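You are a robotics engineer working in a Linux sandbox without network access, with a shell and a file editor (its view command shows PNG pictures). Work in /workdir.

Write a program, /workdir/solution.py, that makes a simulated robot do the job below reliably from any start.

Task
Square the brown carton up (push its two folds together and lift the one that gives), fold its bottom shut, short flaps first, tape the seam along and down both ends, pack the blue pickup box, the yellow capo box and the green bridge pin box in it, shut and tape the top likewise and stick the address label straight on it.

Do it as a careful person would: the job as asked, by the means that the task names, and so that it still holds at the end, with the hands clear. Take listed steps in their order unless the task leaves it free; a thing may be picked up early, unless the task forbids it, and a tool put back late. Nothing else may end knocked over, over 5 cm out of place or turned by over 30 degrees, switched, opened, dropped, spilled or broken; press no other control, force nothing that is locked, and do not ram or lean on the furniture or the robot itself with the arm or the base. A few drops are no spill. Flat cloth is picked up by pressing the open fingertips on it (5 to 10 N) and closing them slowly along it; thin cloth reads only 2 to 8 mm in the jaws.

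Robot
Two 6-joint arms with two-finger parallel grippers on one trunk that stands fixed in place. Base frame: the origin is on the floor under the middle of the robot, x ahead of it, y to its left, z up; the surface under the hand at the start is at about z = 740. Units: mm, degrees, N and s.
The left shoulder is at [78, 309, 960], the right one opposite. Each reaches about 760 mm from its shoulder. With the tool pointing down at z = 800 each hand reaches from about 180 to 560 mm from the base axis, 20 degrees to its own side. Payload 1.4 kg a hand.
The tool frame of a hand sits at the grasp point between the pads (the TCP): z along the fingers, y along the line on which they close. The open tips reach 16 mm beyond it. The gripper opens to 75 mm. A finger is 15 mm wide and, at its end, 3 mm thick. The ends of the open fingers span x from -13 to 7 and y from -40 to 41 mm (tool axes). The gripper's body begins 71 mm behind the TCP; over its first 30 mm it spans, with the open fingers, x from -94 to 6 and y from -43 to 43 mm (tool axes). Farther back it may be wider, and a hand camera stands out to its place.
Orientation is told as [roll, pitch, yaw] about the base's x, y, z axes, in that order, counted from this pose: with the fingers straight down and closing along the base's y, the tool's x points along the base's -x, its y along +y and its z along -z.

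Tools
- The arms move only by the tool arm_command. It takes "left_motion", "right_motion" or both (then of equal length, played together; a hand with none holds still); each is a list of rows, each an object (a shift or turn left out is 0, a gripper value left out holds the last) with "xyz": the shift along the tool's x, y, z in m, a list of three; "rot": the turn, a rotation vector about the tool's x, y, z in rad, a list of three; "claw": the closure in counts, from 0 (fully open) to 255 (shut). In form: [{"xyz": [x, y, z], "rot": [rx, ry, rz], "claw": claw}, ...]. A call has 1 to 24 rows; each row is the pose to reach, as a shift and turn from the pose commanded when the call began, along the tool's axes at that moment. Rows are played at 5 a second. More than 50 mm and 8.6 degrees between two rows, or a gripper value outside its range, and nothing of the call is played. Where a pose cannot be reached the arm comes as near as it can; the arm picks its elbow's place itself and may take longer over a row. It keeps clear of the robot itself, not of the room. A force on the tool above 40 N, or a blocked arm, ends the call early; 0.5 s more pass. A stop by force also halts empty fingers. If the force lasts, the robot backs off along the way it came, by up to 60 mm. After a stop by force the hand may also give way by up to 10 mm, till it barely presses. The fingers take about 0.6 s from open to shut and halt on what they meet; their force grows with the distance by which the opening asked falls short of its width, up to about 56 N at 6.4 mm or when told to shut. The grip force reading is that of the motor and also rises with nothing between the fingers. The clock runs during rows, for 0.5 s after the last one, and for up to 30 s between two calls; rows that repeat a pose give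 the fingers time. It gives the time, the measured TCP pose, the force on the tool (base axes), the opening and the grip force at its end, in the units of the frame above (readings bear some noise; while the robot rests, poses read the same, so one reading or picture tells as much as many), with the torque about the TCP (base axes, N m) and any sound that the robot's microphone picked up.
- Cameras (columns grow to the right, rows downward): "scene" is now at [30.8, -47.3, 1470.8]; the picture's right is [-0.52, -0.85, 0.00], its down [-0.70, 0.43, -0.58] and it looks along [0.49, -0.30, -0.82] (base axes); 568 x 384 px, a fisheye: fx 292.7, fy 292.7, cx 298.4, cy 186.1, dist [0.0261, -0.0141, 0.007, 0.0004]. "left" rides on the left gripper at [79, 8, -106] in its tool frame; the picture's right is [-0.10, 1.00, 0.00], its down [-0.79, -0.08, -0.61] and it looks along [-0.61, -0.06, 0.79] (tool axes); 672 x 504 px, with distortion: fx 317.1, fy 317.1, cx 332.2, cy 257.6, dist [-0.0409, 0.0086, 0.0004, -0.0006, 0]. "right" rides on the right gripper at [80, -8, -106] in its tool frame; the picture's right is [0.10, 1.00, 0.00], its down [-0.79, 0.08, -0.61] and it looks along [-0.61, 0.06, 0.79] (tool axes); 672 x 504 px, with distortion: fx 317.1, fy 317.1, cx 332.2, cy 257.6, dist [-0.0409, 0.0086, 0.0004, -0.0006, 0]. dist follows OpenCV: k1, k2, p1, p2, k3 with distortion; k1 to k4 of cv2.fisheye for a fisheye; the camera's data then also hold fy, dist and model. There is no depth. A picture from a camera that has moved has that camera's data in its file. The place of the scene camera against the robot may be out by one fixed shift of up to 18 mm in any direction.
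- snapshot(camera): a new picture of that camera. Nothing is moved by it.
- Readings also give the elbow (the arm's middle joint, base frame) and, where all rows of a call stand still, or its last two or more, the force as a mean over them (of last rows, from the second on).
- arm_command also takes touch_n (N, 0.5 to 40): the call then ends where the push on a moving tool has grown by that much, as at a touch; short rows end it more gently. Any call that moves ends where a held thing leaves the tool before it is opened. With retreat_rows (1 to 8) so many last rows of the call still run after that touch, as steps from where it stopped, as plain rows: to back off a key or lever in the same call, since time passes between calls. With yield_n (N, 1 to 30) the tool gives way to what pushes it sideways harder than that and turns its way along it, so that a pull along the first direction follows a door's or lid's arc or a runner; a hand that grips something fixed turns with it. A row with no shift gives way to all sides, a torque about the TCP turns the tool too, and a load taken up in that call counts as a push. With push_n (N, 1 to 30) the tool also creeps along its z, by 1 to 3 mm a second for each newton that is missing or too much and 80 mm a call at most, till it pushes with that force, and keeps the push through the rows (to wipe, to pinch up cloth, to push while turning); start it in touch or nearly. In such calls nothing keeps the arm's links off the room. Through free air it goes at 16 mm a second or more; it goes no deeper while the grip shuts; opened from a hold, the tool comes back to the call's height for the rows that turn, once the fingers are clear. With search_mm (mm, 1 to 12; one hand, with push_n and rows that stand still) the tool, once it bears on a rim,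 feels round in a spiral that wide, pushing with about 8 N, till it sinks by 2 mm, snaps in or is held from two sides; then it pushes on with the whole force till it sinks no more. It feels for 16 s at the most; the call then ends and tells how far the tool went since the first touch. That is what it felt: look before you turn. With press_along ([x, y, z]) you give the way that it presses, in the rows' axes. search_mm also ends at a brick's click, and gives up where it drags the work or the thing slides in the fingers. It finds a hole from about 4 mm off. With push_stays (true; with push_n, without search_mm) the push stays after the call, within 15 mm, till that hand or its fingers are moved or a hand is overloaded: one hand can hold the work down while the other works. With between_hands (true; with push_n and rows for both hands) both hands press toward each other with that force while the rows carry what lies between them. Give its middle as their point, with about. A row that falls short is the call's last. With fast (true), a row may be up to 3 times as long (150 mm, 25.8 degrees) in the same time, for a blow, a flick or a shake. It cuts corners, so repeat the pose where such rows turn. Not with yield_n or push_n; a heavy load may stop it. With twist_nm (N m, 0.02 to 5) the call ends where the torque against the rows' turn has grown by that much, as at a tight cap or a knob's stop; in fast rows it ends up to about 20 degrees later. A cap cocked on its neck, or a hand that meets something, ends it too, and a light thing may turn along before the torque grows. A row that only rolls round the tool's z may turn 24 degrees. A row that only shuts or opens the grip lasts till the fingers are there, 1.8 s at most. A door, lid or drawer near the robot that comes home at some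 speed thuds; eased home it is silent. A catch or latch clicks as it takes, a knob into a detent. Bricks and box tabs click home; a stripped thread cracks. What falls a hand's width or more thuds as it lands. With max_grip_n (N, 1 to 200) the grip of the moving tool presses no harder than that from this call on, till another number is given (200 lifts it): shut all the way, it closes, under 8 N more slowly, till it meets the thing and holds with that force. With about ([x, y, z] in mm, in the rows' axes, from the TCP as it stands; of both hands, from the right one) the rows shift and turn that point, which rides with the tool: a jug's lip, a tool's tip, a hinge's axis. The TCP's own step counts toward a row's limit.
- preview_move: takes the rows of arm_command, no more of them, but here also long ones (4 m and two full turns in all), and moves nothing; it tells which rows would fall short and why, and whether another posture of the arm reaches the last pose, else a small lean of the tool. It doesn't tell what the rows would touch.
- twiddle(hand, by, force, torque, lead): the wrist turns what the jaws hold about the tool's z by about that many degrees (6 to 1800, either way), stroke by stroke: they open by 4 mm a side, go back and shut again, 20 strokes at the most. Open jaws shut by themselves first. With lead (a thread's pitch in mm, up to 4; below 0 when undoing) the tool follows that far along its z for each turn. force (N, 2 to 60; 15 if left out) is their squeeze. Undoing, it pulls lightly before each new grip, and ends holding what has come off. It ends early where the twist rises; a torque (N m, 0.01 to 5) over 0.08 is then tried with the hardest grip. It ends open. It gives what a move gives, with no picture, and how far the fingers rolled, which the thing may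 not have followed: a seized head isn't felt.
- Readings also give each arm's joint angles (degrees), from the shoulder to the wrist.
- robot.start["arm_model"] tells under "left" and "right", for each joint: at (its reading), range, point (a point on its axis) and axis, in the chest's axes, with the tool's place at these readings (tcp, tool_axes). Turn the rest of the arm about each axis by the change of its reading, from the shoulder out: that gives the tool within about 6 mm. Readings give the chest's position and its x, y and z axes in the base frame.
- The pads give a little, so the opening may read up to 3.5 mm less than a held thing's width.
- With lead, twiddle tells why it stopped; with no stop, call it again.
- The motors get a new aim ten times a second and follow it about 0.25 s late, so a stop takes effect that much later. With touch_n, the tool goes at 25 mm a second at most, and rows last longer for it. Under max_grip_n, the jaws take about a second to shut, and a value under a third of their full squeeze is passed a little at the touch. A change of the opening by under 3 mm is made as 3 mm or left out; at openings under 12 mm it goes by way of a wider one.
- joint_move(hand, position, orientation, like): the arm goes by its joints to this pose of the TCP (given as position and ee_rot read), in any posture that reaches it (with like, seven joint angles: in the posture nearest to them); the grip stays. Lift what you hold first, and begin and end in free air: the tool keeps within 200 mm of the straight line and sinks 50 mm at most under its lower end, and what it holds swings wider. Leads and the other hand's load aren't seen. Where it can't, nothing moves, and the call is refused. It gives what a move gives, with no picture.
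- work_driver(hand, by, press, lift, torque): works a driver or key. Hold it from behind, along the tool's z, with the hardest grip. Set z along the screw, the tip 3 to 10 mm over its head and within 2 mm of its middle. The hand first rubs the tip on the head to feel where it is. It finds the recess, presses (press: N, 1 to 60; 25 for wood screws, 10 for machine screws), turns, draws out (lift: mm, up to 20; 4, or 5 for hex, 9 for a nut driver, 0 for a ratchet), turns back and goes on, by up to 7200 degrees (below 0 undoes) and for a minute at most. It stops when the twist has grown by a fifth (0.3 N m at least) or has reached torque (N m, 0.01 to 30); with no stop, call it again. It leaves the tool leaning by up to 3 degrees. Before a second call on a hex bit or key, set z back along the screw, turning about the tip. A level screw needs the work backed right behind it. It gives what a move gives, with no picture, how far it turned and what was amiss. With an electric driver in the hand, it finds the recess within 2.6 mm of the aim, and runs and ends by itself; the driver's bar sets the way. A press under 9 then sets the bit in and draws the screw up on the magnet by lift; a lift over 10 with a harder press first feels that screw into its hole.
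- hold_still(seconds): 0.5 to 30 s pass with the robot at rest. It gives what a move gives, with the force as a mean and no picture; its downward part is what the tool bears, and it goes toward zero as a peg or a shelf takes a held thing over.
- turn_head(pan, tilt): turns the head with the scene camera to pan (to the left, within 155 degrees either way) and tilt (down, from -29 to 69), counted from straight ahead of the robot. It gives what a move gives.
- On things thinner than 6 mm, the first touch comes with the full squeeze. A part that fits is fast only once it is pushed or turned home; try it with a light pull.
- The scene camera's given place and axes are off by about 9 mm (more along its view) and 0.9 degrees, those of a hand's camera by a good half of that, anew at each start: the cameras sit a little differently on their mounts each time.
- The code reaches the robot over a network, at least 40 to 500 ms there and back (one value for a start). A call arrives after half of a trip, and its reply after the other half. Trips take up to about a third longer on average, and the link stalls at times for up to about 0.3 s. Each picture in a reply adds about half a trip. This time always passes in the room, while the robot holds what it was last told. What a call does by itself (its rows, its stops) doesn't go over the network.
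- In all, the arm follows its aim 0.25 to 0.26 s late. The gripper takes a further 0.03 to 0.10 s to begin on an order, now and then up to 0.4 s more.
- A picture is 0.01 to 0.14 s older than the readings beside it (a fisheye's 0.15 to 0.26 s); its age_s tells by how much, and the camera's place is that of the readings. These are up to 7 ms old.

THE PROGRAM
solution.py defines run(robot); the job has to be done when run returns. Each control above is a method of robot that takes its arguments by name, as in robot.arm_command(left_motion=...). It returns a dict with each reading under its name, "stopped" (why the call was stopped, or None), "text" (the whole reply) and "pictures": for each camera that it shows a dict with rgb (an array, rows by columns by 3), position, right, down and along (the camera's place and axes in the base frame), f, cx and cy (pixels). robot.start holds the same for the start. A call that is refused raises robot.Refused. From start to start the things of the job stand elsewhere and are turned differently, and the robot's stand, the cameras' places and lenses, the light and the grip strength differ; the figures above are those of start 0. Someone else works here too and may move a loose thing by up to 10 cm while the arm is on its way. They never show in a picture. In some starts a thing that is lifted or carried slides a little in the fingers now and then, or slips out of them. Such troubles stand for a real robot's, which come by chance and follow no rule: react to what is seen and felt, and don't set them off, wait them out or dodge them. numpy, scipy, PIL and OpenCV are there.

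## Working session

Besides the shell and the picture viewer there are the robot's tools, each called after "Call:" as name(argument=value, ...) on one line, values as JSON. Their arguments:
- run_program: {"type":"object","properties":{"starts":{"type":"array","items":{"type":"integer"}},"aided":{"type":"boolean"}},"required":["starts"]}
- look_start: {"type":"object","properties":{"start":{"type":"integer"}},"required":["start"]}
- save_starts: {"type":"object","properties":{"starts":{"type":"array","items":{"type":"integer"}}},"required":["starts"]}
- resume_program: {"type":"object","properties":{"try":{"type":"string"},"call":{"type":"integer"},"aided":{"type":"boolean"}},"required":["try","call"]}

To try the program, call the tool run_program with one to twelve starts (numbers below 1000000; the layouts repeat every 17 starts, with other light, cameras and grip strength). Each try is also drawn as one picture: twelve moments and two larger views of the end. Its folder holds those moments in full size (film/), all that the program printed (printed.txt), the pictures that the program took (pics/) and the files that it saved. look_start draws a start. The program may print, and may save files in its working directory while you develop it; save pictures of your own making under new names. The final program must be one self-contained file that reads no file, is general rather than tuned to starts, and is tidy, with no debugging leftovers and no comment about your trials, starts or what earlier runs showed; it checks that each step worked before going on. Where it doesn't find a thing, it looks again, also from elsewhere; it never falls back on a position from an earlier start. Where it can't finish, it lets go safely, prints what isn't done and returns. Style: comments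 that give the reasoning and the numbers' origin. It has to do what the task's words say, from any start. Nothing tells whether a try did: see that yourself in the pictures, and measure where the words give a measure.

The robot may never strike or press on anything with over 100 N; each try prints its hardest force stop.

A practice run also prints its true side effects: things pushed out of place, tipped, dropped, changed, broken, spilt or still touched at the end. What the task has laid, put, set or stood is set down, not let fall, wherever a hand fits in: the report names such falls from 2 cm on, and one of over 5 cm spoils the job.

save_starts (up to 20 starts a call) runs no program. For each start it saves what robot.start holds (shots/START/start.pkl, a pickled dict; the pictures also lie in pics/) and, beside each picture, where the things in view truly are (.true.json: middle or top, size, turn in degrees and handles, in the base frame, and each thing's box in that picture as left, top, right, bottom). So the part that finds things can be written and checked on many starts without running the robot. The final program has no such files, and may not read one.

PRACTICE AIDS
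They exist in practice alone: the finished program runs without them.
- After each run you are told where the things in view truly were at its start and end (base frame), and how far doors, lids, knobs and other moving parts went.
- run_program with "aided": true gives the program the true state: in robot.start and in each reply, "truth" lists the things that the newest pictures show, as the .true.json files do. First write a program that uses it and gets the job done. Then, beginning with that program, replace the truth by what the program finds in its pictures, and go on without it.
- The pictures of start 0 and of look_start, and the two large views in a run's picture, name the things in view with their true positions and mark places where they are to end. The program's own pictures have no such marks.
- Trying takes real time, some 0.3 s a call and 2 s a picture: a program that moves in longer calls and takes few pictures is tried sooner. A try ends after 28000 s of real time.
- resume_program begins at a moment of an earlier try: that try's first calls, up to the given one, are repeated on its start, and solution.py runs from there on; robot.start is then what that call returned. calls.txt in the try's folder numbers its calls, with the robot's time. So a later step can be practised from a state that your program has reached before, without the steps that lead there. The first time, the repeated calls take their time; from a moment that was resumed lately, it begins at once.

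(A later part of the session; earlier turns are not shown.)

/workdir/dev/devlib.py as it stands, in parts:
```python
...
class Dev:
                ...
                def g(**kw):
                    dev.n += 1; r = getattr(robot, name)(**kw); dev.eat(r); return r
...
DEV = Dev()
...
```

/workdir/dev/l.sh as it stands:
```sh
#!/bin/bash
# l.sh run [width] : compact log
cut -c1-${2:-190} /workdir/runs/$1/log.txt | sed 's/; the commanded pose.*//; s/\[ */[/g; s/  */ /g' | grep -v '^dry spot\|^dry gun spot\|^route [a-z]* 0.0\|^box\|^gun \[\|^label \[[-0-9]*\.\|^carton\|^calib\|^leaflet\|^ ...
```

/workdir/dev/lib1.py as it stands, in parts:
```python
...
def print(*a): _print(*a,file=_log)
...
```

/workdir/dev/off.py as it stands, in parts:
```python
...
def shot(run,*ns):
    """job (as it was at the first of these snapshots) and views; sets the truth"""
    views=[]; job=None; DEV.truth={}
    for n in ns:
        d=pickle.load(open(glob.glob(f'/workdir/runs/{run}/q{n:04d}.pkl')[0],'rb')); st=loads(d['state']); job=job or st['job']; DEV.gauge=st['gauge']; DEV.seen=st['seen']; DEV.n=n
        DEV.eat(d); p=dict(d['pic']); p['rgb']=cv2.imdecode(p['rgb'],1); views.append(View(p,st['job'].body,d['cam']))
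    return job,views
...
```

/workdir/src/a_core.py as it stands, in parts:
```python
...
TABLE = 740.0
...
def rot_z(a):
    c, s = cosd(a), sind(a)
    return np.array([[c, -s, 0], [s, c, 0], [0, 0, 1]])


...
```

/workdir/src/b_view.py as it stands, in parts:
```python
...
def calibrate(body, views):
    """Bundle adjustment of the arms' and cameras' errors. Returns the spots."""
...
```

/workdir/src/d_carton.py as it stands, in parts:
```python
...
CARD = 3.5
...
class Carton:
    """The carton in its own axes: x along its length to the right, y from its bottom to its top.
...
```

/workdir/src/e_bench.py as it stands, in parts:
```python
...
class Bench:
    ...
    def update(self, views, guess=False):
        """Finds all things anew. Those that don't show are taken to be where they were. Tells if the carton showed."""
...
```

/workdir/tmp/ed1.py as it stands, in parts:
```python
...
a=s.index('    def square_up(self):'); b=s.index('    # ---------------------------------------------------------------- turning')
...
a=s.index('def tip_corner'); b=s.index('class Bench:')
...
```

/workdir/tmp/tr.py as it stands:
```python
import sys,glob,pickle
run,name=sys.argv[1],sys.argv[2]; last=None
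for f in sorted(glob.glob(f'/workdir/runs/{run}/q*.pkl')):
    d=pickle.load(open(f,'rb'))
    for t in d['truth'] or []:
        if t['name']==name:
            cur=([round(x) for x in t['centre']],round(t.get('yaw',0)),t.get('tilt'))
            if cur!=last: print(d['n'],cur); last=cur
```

```bash
cd /workdir; d=$(ls -d runs/1*_start26 | tail -1); cut -c1-400 $d/log.txt | tail -22; tail -14 $d/trace.txt | sed 's/.*| r/r/'
```

```text
choose push the left fold 0.81 [0, 38] 
choose push the right fold 0.63 [0, 33] 
route right 0.0 26 [13 13] 
route left 0.0 11 [13.  4.] 
route right 0.0 15 [13.  4.] 
recheck 0.85 [-0.6  0.7  1. ]
   75 close [296 -272 749] y-91 r0 sq2  | err [-1 -1 3] [0 0 1] sq0 
    landed [-1.5  1.2 -1.4] [ 1.5 -2.5  0.4] 9.6
85 [-51 42 108 42 59 -26] [0 -4 6] [-0.06, 0.0, 0.02] [0 5 9]
86 [-49 42 109 43 59 -25] [1 -1 0] [0.03, -0.01, -0.01] [-1 6 10]
87 [-49 42 109 43 59 -25] [1 -6 3] [-0.04, -0.03, 0.01] [-1 8 10]
88 [-49 42 109 43 59 -25] [0 -6 3] [-0.06, -0.01, -0.01] [0 10 12]
89 [-49 42 110 42 59 -25] [0 -9 4] [-0.05, 0.06, 0.03] [-1 12 11]
90 [-49 42 110 42 59 -25] [-2 -10 4] [-0.02, 0.0, 0.06] [-1 12 11]
91 [-49 42 110 42 59 -25] [-2 -10 3] [-0.02, 0.01, -0.01] [-1 12 10]
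92 [-49 42 110 42 59 -25] [-1 -10 3] [-0.03, 0.01, 0.02] [0 12 11]
79 r tip [295 -472 769] err [1 0 1] 0d want [0 0 0] F [0 0 -1] read [0 0 0] w10 lag8 |
80 r tip [295 -472 769] err [0 0 0] 0d want [0 0 0] F [0 0 0] read [1 -1 0] w10 lag2 |
r tip [295 -472 748] err [0 0 2] 0d want [0 0 0] F [0 0 0] read [0 0 1] w10 lag6 |
r tip [295 -472 748] err [0 0 2] 0d want [0 0 0] F [0 0 0] read [0 -1 0] w10 lag6 |
r tip [295 -472 748] err [-1 1 0] 0d want [0 0 0] F [0 0 -1] read [0 0 0] w10 lag3 |
r tip [295 -472 742] err [2 -3 2] 1d want [0 0 -2] F [0 0 -3] read [-1 0 6] w10 lag10 |
r tip [295 -465 744] err [2 -5 1] 1d want [0 2 -3] F [0 4 -5] read [0 -4 6] w10 lag18 |
r tip [295 -463 744] err [-2 9 2] 1d want [0 4 -3] F [0 1 0] read [1 -1 0] w10 lag12 |
r tip [295 -462 744] err [-2 8 1] 1d want [0 5 -3] F [0 3 -1] read [1 -6 3] w9 lag20 |
r tip [296 -461 744] err [-2 7 1] 2d want [0 6 -3] F [0 4 -1] read [0 -6 3] w9 lag28 |
r tip [296 -459 744] err [-2 7 1] 1d want [0 8 -3] F [0 6 -2] read [0 -9 4] w9 lag37 |
r tip [296 -458 744] err [-2 6 1] 1d want [0 9 -3] F [0 8 -2] read [-2 -10 4] w9 lag45 |
r tip [296 -458 744] err [-2 6 1] 1d want [0 9 -3] F [0 8 -2] read [-2 -10 3] w9 lag45 |
r tip [296 -458 744] err [-2 6 1] 1d want [0 9 -3] F [0 8 -2] read [-1 -10 3] w9 lag45 |
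```

```bash
cd /workdir; dev/l.sh 099_start26 330 | grep -A9 "pack the green bridge pin box #1"; grep -h "unreachable" runs/099_start{26,31}/log.txt | cut -c1-420 | head -3; echo; dev/l.sh 099_start31 200 | grep -B7 -A4 "^687 TROUBLE"; echo;  dev/l.sh 099_start27 200 | grep -B7 -A4 "^238 TROUBLE"; grep "^23[5-9] " runs/099_start27/trace.txt; echo; dev/l.sh 099_start23 200 | grep -B5 -A3 "^167 TROUBLE"; grep -B3 "^167 TROUBLE" runs/099_start23/log.txt | cut -c1-150
```

```text
== 592 pack the green bridge pin box #1 (1131 s)
 596 green bridge pin box err [-1 0 1]
dry unreachable [(0, 1, array([393.2, 60.8, 824.5]), array([203., 148., 205., 119., 208., 147.]))]
596 TROUBLE the right arm cannot reach
 611 watch [359 -228 793] y-83 r90 sq88 FB90 RB90 BB90 LB90 | err [0 0 0] [0 0 0] sq0 
== 611 pack the green bridge pin box #2 (1163 s)
 615 green bridge pin box err [0 0 1]
dry unreachable [(0, 1, array([393.6, 60.8, 824.7]), array([203., 148., 205., 119., 208., 147.]))]
615 TROUBLE the right arm cannot reach
 630 watch [359 -227 793] y-83 r90 sq88 FB90 RB90 BB90 LB90 | err [0 0 0] [0 0 0] sq0 
dry unreachable [(0, 1, array([393.2,  60.8, 824.5]), array([203., 148., 205., 119., 208., 147.]))]
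dry unreachable [(0, 1, array([393.6,  60.8, 824.7]), array([203., 148., 205., 119., 208., 147.]))]
dry unreachable [(0, 1, array([392.8,  60.2, 824.4]), array([203., 148., 205., 119., 208., 147.]))]

 670 close [420 -164 791] y-87 r90 sq88 FB90 RB90 RT81 BB90 LB90 | err [-1 2 -1] [0 0 0] sq1 
 677 close [420 -168 794] y-88 r90 sq88 FB90 RB90 RT82 BB90 BT3 LB90 LT-3 | err [0 -1 1] [0 0 0] sq0 
 685 push l err [-5 0 -2] F [1 0 -5] r err [0 2 0] F [0 0 1]
 686 push l err [-8 3 2] F [1 -1 -5] r err [1 2 0] F [0 -1 1]
 687 push l err [-11 3 -4] F [0 2 -2] r err [1 0 0] F [0 -2 0]
 depth -31
dry unreachable [(2, 8, array([433. , -104.9, 822.5]), array([204., 148., 205., 119., 209., 148.]))]
687 TROUBLE the left arm cannot reach
 703 watch [422 -166 793] y-89 r90 sq88 FB90 RB90 RT81 BB90 BT3 LB90 LT60 | err [0 0 1] [0 0 0] sq0 
== 703 fold the left top flap #2 (1265 s)
 706 close [421 -166 791] y-89 r90 sq88 FB90 RB90 RT81 BB90 BT3 LB90 LT62 | err [-1 1 -1] [0 0 0] sq1 
 712 close [421 -169 794] y-89 r90 sq88 FB90 RB90 RT82 BB90 BT3 LB90 LT61 | err [0 -1 2] [0 0 0] sq0 

recheck 0.67 [-1.4 -0.4 -1.2]
 214 close [411 -226 864] y-91 r270 sq87 FB-3 RB73 BB-8 BT-4 LB107 | err [0 1 0] [0 1 0] sq-0 
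 218 astride r err [-5 0 -5] F [0 0 -3]
 226 watch [409 -227 867] y-89 r270 sq87 FB-5 RB94 BB-5 BT-4 LB92 | err [0 0 2] [0 2 0] sq-0 
== 226 fold the back bottom flap #1 (589 s)
 229 close [410 -228 866] y-89 r270 sq88 FB-5 RB94 BB-4 BT-4 LB90 | err [1 -1 1] [0 2 0] sq0 
238 STOP stopped in row 21 (left hand): the arm was blocked
238 TROUBLE stopped in row 21 (left hand): the arm was blocked
 256 watch [407 -181 865] y-91 r270 sq91 FB-5 RB86 BB46 BT-4 LB90 | err [1 1 1] [0 2 0] sq-0 TRUE BT2
== 256 place the carton for its long bottom flaps #1 (649 s)
 261 close [406 -181 867] y-91 r270 sq91 FB-4 RB84 BB46 BT-4 LB90 | err [0 0 3] [0 2 0] sq-0 TRUE BT2
 275 watch [415 -232 864] y-88 r270 sq92 FB-4 RB84 BB44 BT-4 LB89 | err [2 2 0] [0 2 0] sq-0 TRUE BT1
235 l tip [488 -108 975] err [-1 0 -1] 0d want [0 0 0] F [0 0 -1] w34 lag6 |
236 l tip [489 -150 975] err [0 2 1] 0d want [0 0 0] F [0 0 0] w34 lag6 |
237 l tip [489 -150 975] err [-1 1 1] 0d want [0 0 0] F [0 0 0] w3 lag7 |
238 l tip [427 -151 919] err [-2 0 13] 3d want [0 0 -8] F [2 -3 -9] w3 lag107 |
239 l tip [424 -151 932] err [0 0 0] 0d want [0 0 0] F [0 0 0] w3 lag0 |

== 150 fold the left bottom flap #1 (432 s)
choose fold a short flap 0.16 [] station 2/8 room 39 q[40 32 75 49 65 46] gap -3 to 20 [341 -160 954] by [7 0 -27 0] other0 87 other1 72
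 153 close [435 -144 867] y-84 r270 sq87 RB76 BB-7 | err [2 0 1] [0 0 0] sq-0 
choose fold a short flap 0.29 [] station 3/8 room 38 q[43 38 66 50 66 18] gap -2 to 20 [340 -160 954] by [7 -26 -45 0] other0 54 other1 48
recheck 0.48 [4.3 0.9 1.2]
167 TROUBLE the carton is not where it was
 184 watch [414 -164 869] y-91 r270 sq87 RB77 BB-6 | err [2 -1 3] [0 0 0] sq0 
== 184 fold the left bottom flap #2 (477 s)
choose fold a short flap 0.01 [] station 3/8 room 38 q[43 38 66 50 66 18] gap -4 to 20 [342 -160 954] by [7 -20 -27 0] other0 50 other1 44
choose fold a short flap 0.29 [] station 3/8 room 38 q[43 38 66 50 66 18] gap -2 to 20 [340 -160 954] by [7 -26 -45 0] other0 54 other1 48
route left 0.0 6 [13. 10.] 
recheck 0.48 [4.3 0.9 1.2]
167 TROUBLE the carton is not where it was
```

```bash
cd /workdir; dev/l.sh 099_start27 230 | grep -A22 "pack the green bridge pin box #1"; dev/py tmp/tr.py 099_start27 "green bridge pin box"; cat > tmp/mem.py <<'E'
from off import *
import resource,tracemalloc
run='099_start19'; ns=[int(f[-8:-4]) for f in sorted(glob.glob(f'/workdir/runs/{run}/q*.pkl'))]
rss=lambda w:print(w,resource.getrusage(0).ru_maxrss//1024,'MB',round(time.time()-t0),'s',flush=True); t0=time.time()
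rss('start'); job,views=shot(run,*ns); body=job.body; rss('views')
for v in views:
    if v.arm: v.arm=body.left if v.arm.name=='left' else body.right
spots=calibrate(body,views); rss('calib')
job.carton=Carton([400,-150,TABLE+CARD],rot_z(-90),2); DEV.note=lambda *a:rss(a[:2])
job.update(views,guess=True)
E
dev/py tmp/mem.py 2>&1 | tail -20 | cut -c1-150
```

```text
== 563 pack the green bridge pin box #1 (1115 s)
choose pack the green bridge pin box NONE
dry left (30, 16, 154) [386.4 -14.5 765.7]
 566 green bridge pin box err [1 -3 0]
seize green bridge pin box 0.7 0.9
574 TROUBLE the left hand has no proper hold of the green bridge pin box
 589 watch [483 -210 793] y-78 r90 sq90 FB90 RB90 BB90 LB90 | err [1 1 0] [0 0 0] sq0 
== 589 pack the green bridge pin box #2 (1146 s)
choose pack the green bridge pin box NONE
choose move the green bridge pin box NONE
589 TROUBLE no way to move the green bridge pin box
 602 watch [482 -211 793] y-78 r90 sq90 FB90 RB90 BB90 LB90 | err [1 0 0] [0 0 0] sq-0 
== 602 pack the green bridge pin box #3 (1165 s)
choose pack the green bridge pin box NONE
choose move the green bridge pin box NONE
602 TROUBLE no way to move the green bridge pin box
 615 watch [483 -211 792] y-78 r90 sq90 FB90 RB90 BB90 LB90 | err [1 0 0] [0 0 0] sq-0 
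== 615 pack the green bridge pin box #4 (1185 s)
choose pack the green bridge pin box NONE
choose move the green bridge pin box NONE
615 TROUBLE no way to move the green bridge pin box
 628 watch [482 -210 793] y-78 r90 sq90 FB90 RB90 BB90 LB90 | err [1 1 0] [0 0 0] sq-0 
END pack the green bridge pin box 628 1204 clock 1139.1
3 ([639, 43, 753], 71, 0)
581 ([665, 36, 753], 44, 0)
start 102 MB 0 s
views 117 MB 0 s
Traceback (most recent call last):
  File "/workdir/tmp/mem.py", line 8, in <module>
    spots=calibrate(body,views); rss('calib')
  File "<string>", line 584, in calibrate
  File "<string>", line 542, in common_spots
  File "<string>", line 452, in rays
cv2.error: OpenCV(4.12.0) /io/opencv/modules/calib3d/src/undistort.dispatch.cpp:347: error: (-215:Assertion failed) CV_IS_MAT(_src) && CV_IS_MAT(_dst)
```

```bash
cd /workdir; cat src/b_view.py
```

```text
# ----------------------------------------------------------------- cameras

def finger_points(width, side):
    """Corners of one finger in the tool frame: a wedge from its thin end to its root."""
    return np.array([[x, side * (width / 2 + y), z]
                     for z, xs, ys in ((TIP, (-8, 7), (0, 3)), (-62, (-80, 7), (0, 33)))
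                     for x in xs for y in ys])


PALM = np.array(list(itertools.product((-94, 10), (-48, 48), (-95, -62))), float)
BALL = np.array([unit(v) for v in itertools.product((-1, 0, 1), repeat=3) if any(v)])

# Hue, its tolerance, and the saturations at which a colour sets in, is full, and fades again. They are
# measured in the plane of log(red / green) and log(blue / green); sheen bleaches, and shade deepens them.
PAINTS = {"card": (-55, 17, (0.12, 0.24, 1.1, 1.5)), "red": (-8, 22, (0.25, 0.45, 3, 4)),
          "yellow": (-80, 14, (0.4, 0.6, 3, 4)), "green": (-146, 28, (0.12, 0.25, 3, 4)),
          "blue": (124, 14, (0.1, 0.22, 3, 4)), "blue mat": (146, 11, (0.1, 0.22, 3, 4))}
SHADES = {"white": ((-0.9, 0.25), (0, 1)), "dark": ((-0.8, -0.3), (1, 0))}     # by the log of the brightness


def sample(image, pixels):
    """The picture's values at any array of pixels; 0 outside of it."""
    flat = np.asarray(pixels, np.float32).reshape(-1, 2)
    padded = np.vstack([flat, np.zeros((-len(flat) % 256 + 256, 2), np.float32)]).reshape(-1, 256, 2)
    values = cv2.remap(image, padded, None, cv2.INTER_LINEAR).reshape(-1, *image.shape[2:])
    return values[:len(flat)].reshape(*np.shape(pixels)[:-1], *image.shape[2:])


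def stacked(blocks):
    return [np.array([getattr(block, key) for block in blocks]) for key in ("p", "R", "half")]


def reach_into(eye, points, blocks):
    """How far beyond each point the ray from the eye first meets a block (mm; infinite if never)."""
    p, R, half = stacked(blocks)
    way = points.reshape(-1, 3) - eye
    far = np.linalg.norm(way, axis=1)
    step = 1 / ((way / far[:, None]) @ R + 1e-12)
    middle, wide = ((p - eye)[:, None] @ R) * step, half[:, None] * abs(step)
    enter, leave = (middle - wide).max(2), (middle + wide).min(2)
    return (np.where((enter < leave) & (enter > 0), enter, np.inf).min(0) - far).reshape(points.shape[:-1])


class View:
    """A picture with the true place of its camera."""

    def __init__(self, picture, body, camera):
        self.rgb, self.name, self.body = picture["rgb"], camera, body
        self.K = np.array([[picture["f"], 0, picture["cx"]], [0, picture["fy"], picture["cy"]], [0, 0, 1]])
        self.dist, self.fisheye = np.array(picture["dist"], float), picture["model"] == "fisheye"
        u, _, v = np.linalg.svd(np.column_stack([picture["right"], picture["down"], picture["along"]]))
        self.given = Pose(picture["position"], u @ v)
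        self.arm = {"left": body.left, "right": body.right}.get(camera)
        self.postures = [(arm, arm.q, arm.width) for arm in body.arms]
        self.paints = {}
        if self.arm:
            self.q = self.arm.q
            if self.arm.camera is None:
                tool = self.arm.chain(self.q)[2]
                self.arm.camera = (tool.R.T @ (self.given.p - tool.p), tool.R.T @ self.given.R)
        self.place()

    def place(self, play=np.zeros(6)):
        """Works out the camera's pose from the calibration; play is this picture's own error."""
        if self.arm:
            carrier, (p, R) = self.arm.pose_at(self.q + play), self.arm.camera
        else:
            carrier, (p, R) = Pose(self.given.p + 3 * play[:3], self.given.R @ turn(play[3:] / 4)), self.body.head
        self.p, self.R = carrier.p + carrier.R @ p, carrier.R @ R

    def rays(self, pixels):
        """Unit directions of pixels, in the camera's axes."""
        undistort = cv2.fisheye.undistortPoints if self.fisheye else cv2.undistortPoints
        flat = undistort(np.array(pixels, float).reshape(-1, 1, 2), self.K, self.dist)[:, 0]
        rays = np.column_stack([flat, np.ones(len(flat))])
        return rays / np.linalg.norm(rays, axis=1, keepdims=True)

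    def lens(self, v):
        """Pixels of points given in the camera's axes."""
        k = self.dist
        if self.fisheye:
            r = np.hypot(v[..., 0], v[..., 1]) + 1e-9
            a = np.arctan2(r, v[..., 2])
            s = a * (1 + k[0] * a ** 2 + k[1] * a ** 4 + k[2] * a ** 6 + k[3] * a ** 8) / r
            x, y = v[..., 0] * s, v[..., 1] * s
        else:
            depth = np.maximum(v[..., 2], 0.3 * np.linalg.norm(v, axis=-1))
            a, b = v[..., 0] / depth, v[..., 1] / depth
            r = a * a + b * b
            s = 1 + k[0] * r + k[1] * r ** 2 + k[4] * r ** 3
            x = a * s + 2 * k[2] * a * b + k[3] * (r + 2 * a * a)
            y = b * s + k[2] * (r + 2 * b * b) + 2 * k[3] * a * b
        return np.stack([self.K[0, 0] * x + self.K[0, 2], self.K[1, 1] * y + self.K[1, 2]], -1)

    def pixels(self, points):
        return self.lens((points - self.p) @ self.R)

    def clear(self):
        """Mask of the pixels that the robot's arms leave free."""
        mask = np.full(self.rgb.shape[:2], 255, np.uint8)
        for arm, q, width in self.postures:
            tool, joints = arm.pose_at(q), arm.chain(q + arm.offset)[0] + arm.shift
            parts = [tool.p + part @ tool.R.T for part in (PALM, finger_points(width, 1), finger_points(width, -1))]
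            if arm is not self.arm:
                limbs = [(*joints[k:k + 2], 42) for k in range(4)] + [
                    (tool.p + tool.R @ [-44, 0, -100], joints[4], 42), (tool.p + tool.R @ [84, 0, -116], joints[4], 26),
                    (joints[4], joints[4] - 75 * arm.side * arm.chain(q + arm.offset)[1][4], 40)]
                parts += [np.vstack([a + (b - a) * t + radius * BALL for t in ends]) for a, b, radius in limbs
                          for ends in ((0, 0.5), (0.5, 1))]
            for part in parts:
                v = (part - self.p) @ self.R
                if (v[:, 2] > 0.3 * np.linalg.norm(v, axis=1)).any():
                    cv2.fillConvexPoly(mask, cv2.convexHull(self.lens(v).astype(np.int32)), 0)
        return cv2.erode(mask, np.ones((15, 15) if self.arm else (5, 5), np.uint8))

    def sees(self, points, blocks=()):
        """Which of the points are in the picture, and hidden neither by the robot nor by the blocks."""
        v = (points - self.p) @ self.R
        pixels = self.lens(v)
        free = (sample(self.clear, pixels) == 255) & (v[..., 2] > 0.45 * np.linalg.norm(v, axis=-1))
        return free & (reach_into(self.p, points, [DECK, *blocks]) > -1.5)

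    def colours(self):
        """Hue (degrees), saturation and lightness of each pixel, against the room's grey."""
        logs = np.log(cv2.GaussianBlur(self.rgb.astype(np.float32), (0, 0), 0.8) + 4)
        tint = logs[..., ::2] - logs[..., 1:2]
        usable = (self.clear > 0) & (self.rgb[..., 1] > 40) & (self.rgb.max(2) < 250)
        some, levels, grey = tint[usable][::7], logs[..., 1][usable][::7], self.body.greys.get(self.name)
        if grey is None:
            grey = np.zeros(2)
            for within in (0.3, 0.15, 0.1):
                near = np.linalg.norm(some - grey, axis=1) < within
                grey = np.median(some[near], 0)
            grey = self.body.greys[self.name] = np.r_[grey, np.median(levels[near])].astype(np.float32)
        red, blue = cv2.split(tint - grey[:2])
        return np.degrees(np.arctan2(blue, red)), np.hypot(red, blue), logs[..., 1] - grey[2]

    def paint(self, name):
        """How well, from 0 to 1, each pixel has this colour."""
        if name not in self.paints:
            hue, saturation, lightness = self.colours
            if name in PAINTS:
                middle, wide, strengths = PAINTS[name]
                fits = np.exp(-(wrap(hue - middle) / wide) ** 4) * np.interp(saturation, strengths, (0, 1, 1, 0))
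            else:
                fits = np.interp(lightness, *SHADES[name]) * np.interp(saturation, (0.12, 0.25), (1, 0))
            self.paints[name] = fits.astype(np.float32)
        return self.paints[name]


# ------------------------------------------------------------- calibration
# The hands are up to 6 degrees and 2 cm from where they are read. Nearly all of that is fixed for
# a start: a zero error in each joint, a shift of each arm, and the seats of the cameras. These are
# the values that make the same spots of the room agree in pictures from many postures.

def common_spots(views):
    """Spots seen in three or more pictures: each sighting's picture, spot and ray."""
    sift, found = cv2.SIFT_create(2500, contrastThreshold=0.015, enable_precise_upscale=True), []
    for view in views:
        keys, marks = sift.detectAndCompute(cv2.cvtColor(view.rgb, cv2.COLOR_RGB2GRAY), view.clear)
        pixels = np.round([key.pt for key in keys], 2)
        found.append((pixels, view.rays(pixels), np.sqrt(marks / marks.sum(1, keepdims=True))))
    parent = {}

    def root(a):
        while parent.setdefault(a, a) != a:
            a = parent[a]
        return a

    for i, j in itertools.combinations(range(len(views)), 2):
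        (pix_a, ray_a, mark_a), (pix_b, ray_b, mark_b) = found[i], found[j]
        if not (views[i].arm or views[j].arm):
            continue
        alike = mark_a @ mark_b.T
        a, b = np.arange(len(alike)), alike.argmax(1)
        best, mutual = alike[a, b], alike.argmax(0)[b] == a
        alike[a, b] = 0
        normal = np.cross(ray_a @ views[i].R.T, views[j].p - views[i].p)
        miss = abs((normal * (ray_b[b] @ views[j].R.T)).sum(1)) / np.linalg.norm(normal, axis=1)
        # Lowe's ratio of 0.8, and rays that meet within what the uncalibrated arms allow.
        keep = mutual & (1 - best < 0.64 * (1 - alike.max(1))) & (miss < 0.25)
        a, b = a[keep], b[keep]
        if len(a) < 15:
            continue
        agree = cv2.findEssentialMat(ray_a[a, :2] / ray_a[a, 2:], ray_b[b, :2] / ray_b[b, 2:], np.eye(3),
                                     cv2.RANSAC, 0.995, 1.2 / 317, maxIters=300)[1]
        if agree is not None and agree.sum() >= 15:
            for m, n in zip(a[agree[:, 0] > 0], b[agree[:, 0] > 0]):
                parent[root((i, *pix_a[m]))] = root((j, *pix_b[n]))
    groups = {}
    for sighting in parent:
        groups.setdefault(root(sighting), []).append(sighting)
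    groups = [g for g in groups.values() if len({s[0] for s in g}) == len(g) >= 3]
    if len(groups) < 100:
        raise Trouble("the cameras see too little to calibrate the arms")
    picture = np.array([s[0] for g in groups for s in g])
    spot = np.array([k for k, g in enumerate(groups) for _ in g])
    rays = np.array([views[s[0]].rays(s[1:])[0] for g in groups for s in g])
    return picture, spot, rays


def calibrate(body, views):
    """Bundle adjustment of the arms' and cameras' errors. Returns the spots."""
    picture, spot, rays = common_spots(views)
    n, m = len(views), spot.max() + 1
    seats = [arm.camera for arm in body.arms]
    # Expected sizes: joint zeros, arm shift, camera seat (mm, degrees); scene camera; play per picture.
    spread = np.r_[[.4, .4, .4, 3, 3, 3, 10, 10, 10, 3, 3, 3, .35, .35, .35] * 2,
                   [9, 9, 9, .6, .6, .6], [.1, .1, .1, .2, .2, .2] * n]

    def cameras(x):
        for arm, (p, R), e in zip(body.arms, seats, x[:30].reshape(2, 15)):
            arm.offset, arm.shift, arm.camera = e[:6], e[6:9], (p + e[9:12], R @ turn(e[12:]))
        body.head = (x[30:33], turn(x[33:36]))
        for view, play in zip(views, x[36:].reshape(n, 6)):
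            view.place(play)
        return np.array([view.p for view in views]), np.array([view.R for view in views])

    def total(index, size, values):
        out = np.zeros((size,) + values.shape[1:])
        np.add.at(out, index, values)
        return out

    x = np.zeros(len(spread))
    P, R = cameras(x)
    across = np.stack([np.cross(rays, Y), np.cross(rays, np.cross(rays, Y))], 1)
    across *= 317 / np.linalg.norm(across, axis=2, keepdims=True)       # a miss then counts in pixels
    way = np.einsum("nij,nj->ni", R[picture], rays)
    guess = P[picture] + way * np.clip((TABLE + 40 - P[picture, 2]) / np.minimum(way[:, 2], -.1), 100, 900)[:, None]
    off_ray = 1.01 * np.eye(3) - way[:, :, None] * way[:, None]
    spots = np.linalg.solve(total(spot, m, off_ray), total(spot, m, off_ray @ guess[..., None]))[..., 0]
    for scale in (30, 20, 10, 5, 3, 2, 1, 1, .7, .7, .7, .7):           # ever less is forgiven
        chain = np.zeros((n, 6, len(x)))
        for k in range(42):     # the pictures' own errors don't interact, so six trials serve them all
            step = np.zeros(len(x))
            step[k if k < 36 else slice(k, None, 6)] = 1e-2
            P2, R2 = cameras(x + step)
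            rate = np.hstack([P2 - P, np.radians(turn_of(R2 @ R.transpose(0, 2, 1)))]) / 1e-2
            chain[np.arange(n), :, k if k < 36 else k + 6 * np.arange(n)] = rate
        chain = chain.reshape(6 * n, -1)
        v = spots[spot] - P[picture]
        far = np.linalg.norm(v, axis=1)[:, None, None]
        world = across @ R[picture].transpose(0, 2, 1)
        miss = world @ v[..., None] / far
        by_spot = (world - miss * v[:, None] / far) / far
        by_camera = np.concatenate([-by_spot, by_spot @ cross_matrix(v)], 2)
        weight = 2 / (scale ** 2 + (miss ** 2).sum(1, keepdims=True))
        spot_t, camera_t = (weight * by_spot).transpose(0, 2, 1), (weight * by_camera).transpose(0, 2, 1)
        inverse = np.linalg.inv(total(spot, m, spot_t @ by_spot) + 1e-5 * np.eye(3))
        pull = total(spot, m, spot_t @ miss)
        link = np.zeros((n, 6, m, 3))
        link[picture, :, spot] = camera_t @ by_spot
        linked = np.einsum("cpi,pij->cpj", link.reshape(6 * n, m, 3), inverse).reshape(6 * n, -1)
        link = link.reshape(6 * n, -1)
        normal = -linked @ link.T           # the spots are eliminated (Schur complement)
        for i, block in enumerate(total(picture, n, camera_t @ by_camera)):
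            normal[6 * i:6 * i + 6, 6 * i:6 * i + 6] += block
        slope = total(picture, n, camera_t @ miss).ravel() - linked @ pull.ravel()
        step = -np.linalg.solve(chain.T @ normal @ chain + np.diag(spread ** -2), chain.T @ slope + x / spread ** 2)
        x = x + step
        spots = spots - (inverse @ (pull + (link.T @ chain @ step).reshape(m, 3, 1)))[..., 0]
        P, R = cameras(x)
    DEV.note('calib', x[:36].round(2).tolist(), 'play', x[36:].reshape(n, 6).std(0).round(2), m, np.median(np.linalg.norm(miss, axis=1)))  #dev
    return spots


def aimed(eye, target, roll, arm):
    """The pose at which a hand camera at the eye has the target just clear of the fingertips."""
    R = axes(np.subtract(target, eye), -Z) @ rot_z(roll) @ rot_y(20)
    return Pose(eye - R @ [80, -8 * arm.side, -106], R)


# Eye, target and roll of the pictures for the calibration: all at least 20 cm above the table, toward
# the printed things on it, with the wrists turned every way.
SURVEY = {
    "left": [((230, 330, 1090), (560, 200, 740), 45), ((200, 200, 1000), (600, 60, 760), -10),
             ((250, 250, 1130), (560, 0, 760), -60), ((300, 200, 1060), (520, -150, 760), -20),
             ((300, 100, 1080), (440, 100, 740), -35), ((230, 30, 1080), (560, 20, 740), 25),
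             ((260, 100, 1110), (540, -120, 760), 40), ((200, 30, 1020), (620, -120, 780), 75),
             ((220, 120, 980), (640, -100, 800), 10)],
    "right": [((230, -480, 1080), (560, -400, 740), -45), ((200, -330, 1000), (600, -220, 780), 10),
              ((240, -380, 1100), (560, -180, 760), 55), ((300, -280, 1060), (520, 60, 760), 20),
              ((290, -100, 1080), (460, 60, 740), 35), ((220, -80, 1060), (560, -140, 760), -25),
              ((260, -180, 1110), (540, 20, 760), -40), ((200, -100, 1020), (620, -60, 780), -75),
              ((220, -200, 980), (640, -80, 800), -10)]}
```

```bash
cd /workdir; grep -n "\.paint(\|\.colours" src/*.py | cut -c1-170; grep -n "JOINT_HIGH + " src/*.py; python3 - <<'E'
import re,glob
# rips heard per part of each strip
for f in sorted(glob.glob('/workdir/runs/099_*/log.txt')):
    L=[l for l in open(f) if ' roll [' in l]; out=[]; cur=[]
    for l in L:
        s=int(re.search(r'roll \[(-?\d+)',l).group(1)); n=int(l.split()[-1]); st=re.search(r'roll \[([^\]]*)',l).group(1)
        if st.startswith('-182') and (not cur or not cur[-1][0].startswith('-182')): cur=[]; out.append(cur)
        cur.append((st,n))
    for c in out:
        d=dict(c); g=lambda k:next((v for s,v in c if s.startswith(k)),None)
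        print(f[19:26],c[0][1],g('-104 0 0'),g('104 35 7'),g('187 46 5'),c[-1][1],end=' ; ')
    if out: print()
E
```

```text
src/b_view.py:145:            hue, saturation, lightness = self.colours
src/c_sight.py:69:        paint = np.choose(self.block[:, None] % len(paints), [sample(self.view.paint(name), line) for name in paints])
src/c_sight.py:130:    found = sum(sees * sample(view.paint(paint), view.pixels(cells)) for view, sees in zip(views, seen))
src/g_tape.py:50:            seen, saturation = view.sees(spots, carton.blocks() + others), sample(view.colours[1], view.pixels(spots))
src/h_pack.py:35:    area = max(25 * (view.sees(cells, carton.blocks()) * sample(view.paint(name.split()[0]), view.pixels(cells))).sum() for view in views)
src/a_core.py:177:            return JOINT_HIGH + 30 + 100 * (abs(cosine) - 1)
src/c_plan.py:155:        if (q > JOINT_HIGH + 25).all():
tart18/ 0 2 11 13 14 ; tart18/ 14 16 25 30 31 ; 
tart22/ 0 2 11 14 15 ; tart22/ 15 19 29 31 39 ; 
tart24/ 0 2 11 13 14 ; tart24/ 15 16 25 27 28 ; 
tart25/ 0 2 11 12 13 ; tart25/ 13 15 23 25 30 ; tart25/ 30 32 41 43 44 ; tart25/ 44 46 54 56 57 ; 
tart26/ 0 2 11 13 14 ; 
tart27/ 0 2 11 13 14 ; 
tart31/ 0 2 11 13 14 ; tart31/ 14 16 25 27 32 ; 
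tart32/ 0 2 11 13 14 ; tart32/ 14 16 25 28 29 ; 
```

```bash
cd /workdir; grep -h -B3 "^tape \[" runs/099_start{18,22,25,31,32,26,27}/log.txt | grep -v "^--" | paste - - - - | sed 's/  */ /g' | cut -c1-150; dev/l.sh 099_start25 150 | grep -A5 -B8 "^tape \[" | grep "watch\|==\|tape \["
```

```text
 tape 6 6	 tape 42 42	 tape 6 6	tape [1.0, 1.0, 1.0] Counter({'rip': 13, 'snap': 1})
 tape 0 0	 tape 42 42	 tape 6 6	tape [1.0, 1.0, 1.0] Counter({'rip': 28, 'snap': 3})
 tape 6 6	 tape 42 42	 tape 6 6	tape [1.0, 1.0, 1.0] Counter({'rip': 14, 'snap': 1})
 tape 6 6	 tape 42 42	 tape 6 6	tape [1.0, 1.0, 1.0] Counter({'rip': 33, 'snap': 6})
 tape 6 6	 tape 42 42	 tape 6 6	tape [1.0, 1.0, 1.0] Counter({'rip': 12, 'snap': 1})
 tape 6 6	 tape 42 42	 tape 6 6	tape [1.0, 1.0, 1.0] Counter({'rip': 26, 'snap': 4})
 tape 0 0	 tape 42 42	 tape 6 6	tape [1.0, 1.0, 1.0] Counter({'rip': 39, 'snap': 5})
 tape 6 6	 tape 42 42	 tape 6 6	tape [1.0, 1.0, 1.0] Counter({'rip': 51, 'snap': 6})
 tape 6 6	 tape 42 42	 tape 6 6	tape [1.0, 1.0, 1.0] Counter({'rip': 13, 'snap': 1})
 tape 6 6	 tape 42 42	 tape 6 6	tape [1.0, 1.0, 1.0] Counter({'rip': 28, 'snap': 4})
 tape 6 6	 tape 42 42	 tape 6 6	tape [1.0, 1.0, 1.0] Counter({'rip': 13, 'snap': 1})
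 tape 0 0	 tape 42 42	 tape 6 6	tape [1.0, 1.0, 1.0] Counter({'rip': 27, 'snap': 2})
 tape 6 6	 tape 42 42	 tape 6 6	tape [1.0, 1.0, 1.0] Counter({'rip': 13, 'snap': 1})
 tape 6 6	 tape 42 42	 tape 6 6	tape [1.0, 1.0, 1.0] Counter({'rip': 13, 'snap': 1})
 417 watch [399 -275 866] y-56 r270 sq89 FB78 RB88 BB87 LB92 | err [0 -1 0] [0 0 0] sq1 TRUE FB90
tape [1.0, 1.0, 1.0] Counter({'rip': 12, 'snap': 1})
 423 watch [400 -274 866] y-56 r270 sq89 FB90 RB90 BB90 LB90 | err [1 0 0] [0 0 0] sq1 TRUE LB96
== 423 turn the carton from 270 degrees #1 (912 s)
 441 watch [406 -225 819] y-72 r180 sq88 FB90 FT-3 RB90 BB90 LB90 | err [2 -1 1] [0 0 0] sq1 
== 441 turn the carton from 180 degrees #1 (940 s)
 832 watch [395 -267 792] y-68 r90 sq87 FB90 FT87 RB90 RT88 BB90 BT70 LB90 LT86 | err [0 1 0] [0 0 0] sq-0 TRUE BT90 LT93
tape [1.0, 1.0, 1.0] Counter({'rip': 26, 'snap': 4})
 838 watch [395 -269 792] y-68 r90 sq87 FB90 FT86 RB90 RT89 BB90 BT70 LB90 LT85 | err [1 0 0] [0 0 0] sq0 TRUE BT90 LT93
== 838 tape the top #2 (1619 s)
 938 watch [396 -268 792] y-68 r90 sq87 FB90 FT87 RB90 RT89 BB90 BT70 LB90 LT85 | err [0 1 0] [0 0 0] sq-0 TRUE BT90 LT93
tape [1.0, 1.0, 1.0] Counter({'rip': 39, 'snap': 5})
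 944 watch [397 -269 792] y-68 r90 sq87 FB90 FT87 RB90 RT88 BB90 BT70 LB90 LT85 | err [1 0 0] [0 0 0] sq0 TRUE BT90 LT93
== 944 tape the top #3 (1835 s)
 1031 watch [402 -268 792] y-69 r90 sq88 FB90 FT87 RB90 RT93 BB90 BT70 LB90 LT92 | err [1 1 -1] [0 0 0] sq0 TRUE BT90
tape [1.0, 1.0, 1.0] Counter({'rip': 51, 'snap': 6})
 1037 watch [402 -270 792] y-69 r90 sq87 FB90 FT90 RB90 RT90 BB90 BT90 LB90 LT90 | err [1 -1 0] [0 0 0] sq-0 
== 1037 stick the label on #1 (2025 s)
```

```bash
cd /workdir; for s in 22 31; do grep -A9 "roll \[147 46 2\]" runs/099_start$s/log.txt | tail -10 | head -8 | cut -c1-150; done; ls runs/099_start22/v* | tail -32 | head -12 | tr '\n' ' '; grep -n "stick the label" runs/099_start22/log.txt
```

```text
      818 roll [147 46 2] err [0 -2 -1] w 21.9 L [-4 1 -6] 29
      819 roll [187 46 5] err [-1 1 4] w 21.9 L [-4 1 -5] 31
820 TEXT ['heard: snap, rip, snap, rip, snap, rip, snap, rip']
      820 roll [187 33 5] err [0 3 5] w 21.9 L [-4 1 -5] 39
      821 roll [187 44 0 8] err [1 0 -1] w 21.9 L [-4 1 -5] 39
route left 0.0 17 [13 13] 
      held [ 0.2 -0.4  0.5  0.2] 0.85
route right 0.0 34 [13 13] 
      860 roll [147 46 2] err [0 0 1] w 21.8 L [-1 2 -6] 25
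      861 roll [187 46 5] err [-2 1 4] w 21.8 L [-1 3 -6] 27
862 TEXT ['heard: snap, rip, snap, rip, snap']
      862 roll [187 33 5] err [0 4 4] w 21.8 L [-1 3 -6] 32
      863 roll [187 44 0 8] err [2 1 -1] w 21.8 L [-1 1 -6] 32
route left 0.0 17 [13 13] 
      held [ 0.2 -0.4  0.3 -0. ] 0.81
route right 0.0 45 [13 13] 
runs/099_start22/v0799r.jpg runs/099_start22/v0803r.jpg runs/099_start22/v0817r.jpg runs/099_start22/v0825r.jpg runs/099_start22/v0828r.jpg runs/099_start22/v0830s.jpg runs/099_start22/v0831r.jpg runs/099_start22/v0840s.jpg runs/099_start22/v0841l.jpg runs/099_start22/v0842r.jpg runs/099_start22/v0844r.jpg runs/099_start22/v0846s.jpg 750:== 848 stick the label on #1 (1556 s)
```

```bash
cd /workdir; python3 - <<'E'
import cv2,numpy as np
ims=[]
for f in ('099_start22/v0841l.jpg','099_start22/v0844r.jpg'):
    ims.append(cv2.imread('runs/'+f))
cv2.imwrite('tmp/m.png',np.hstack(ims))
E
```

```text
(no output)
```

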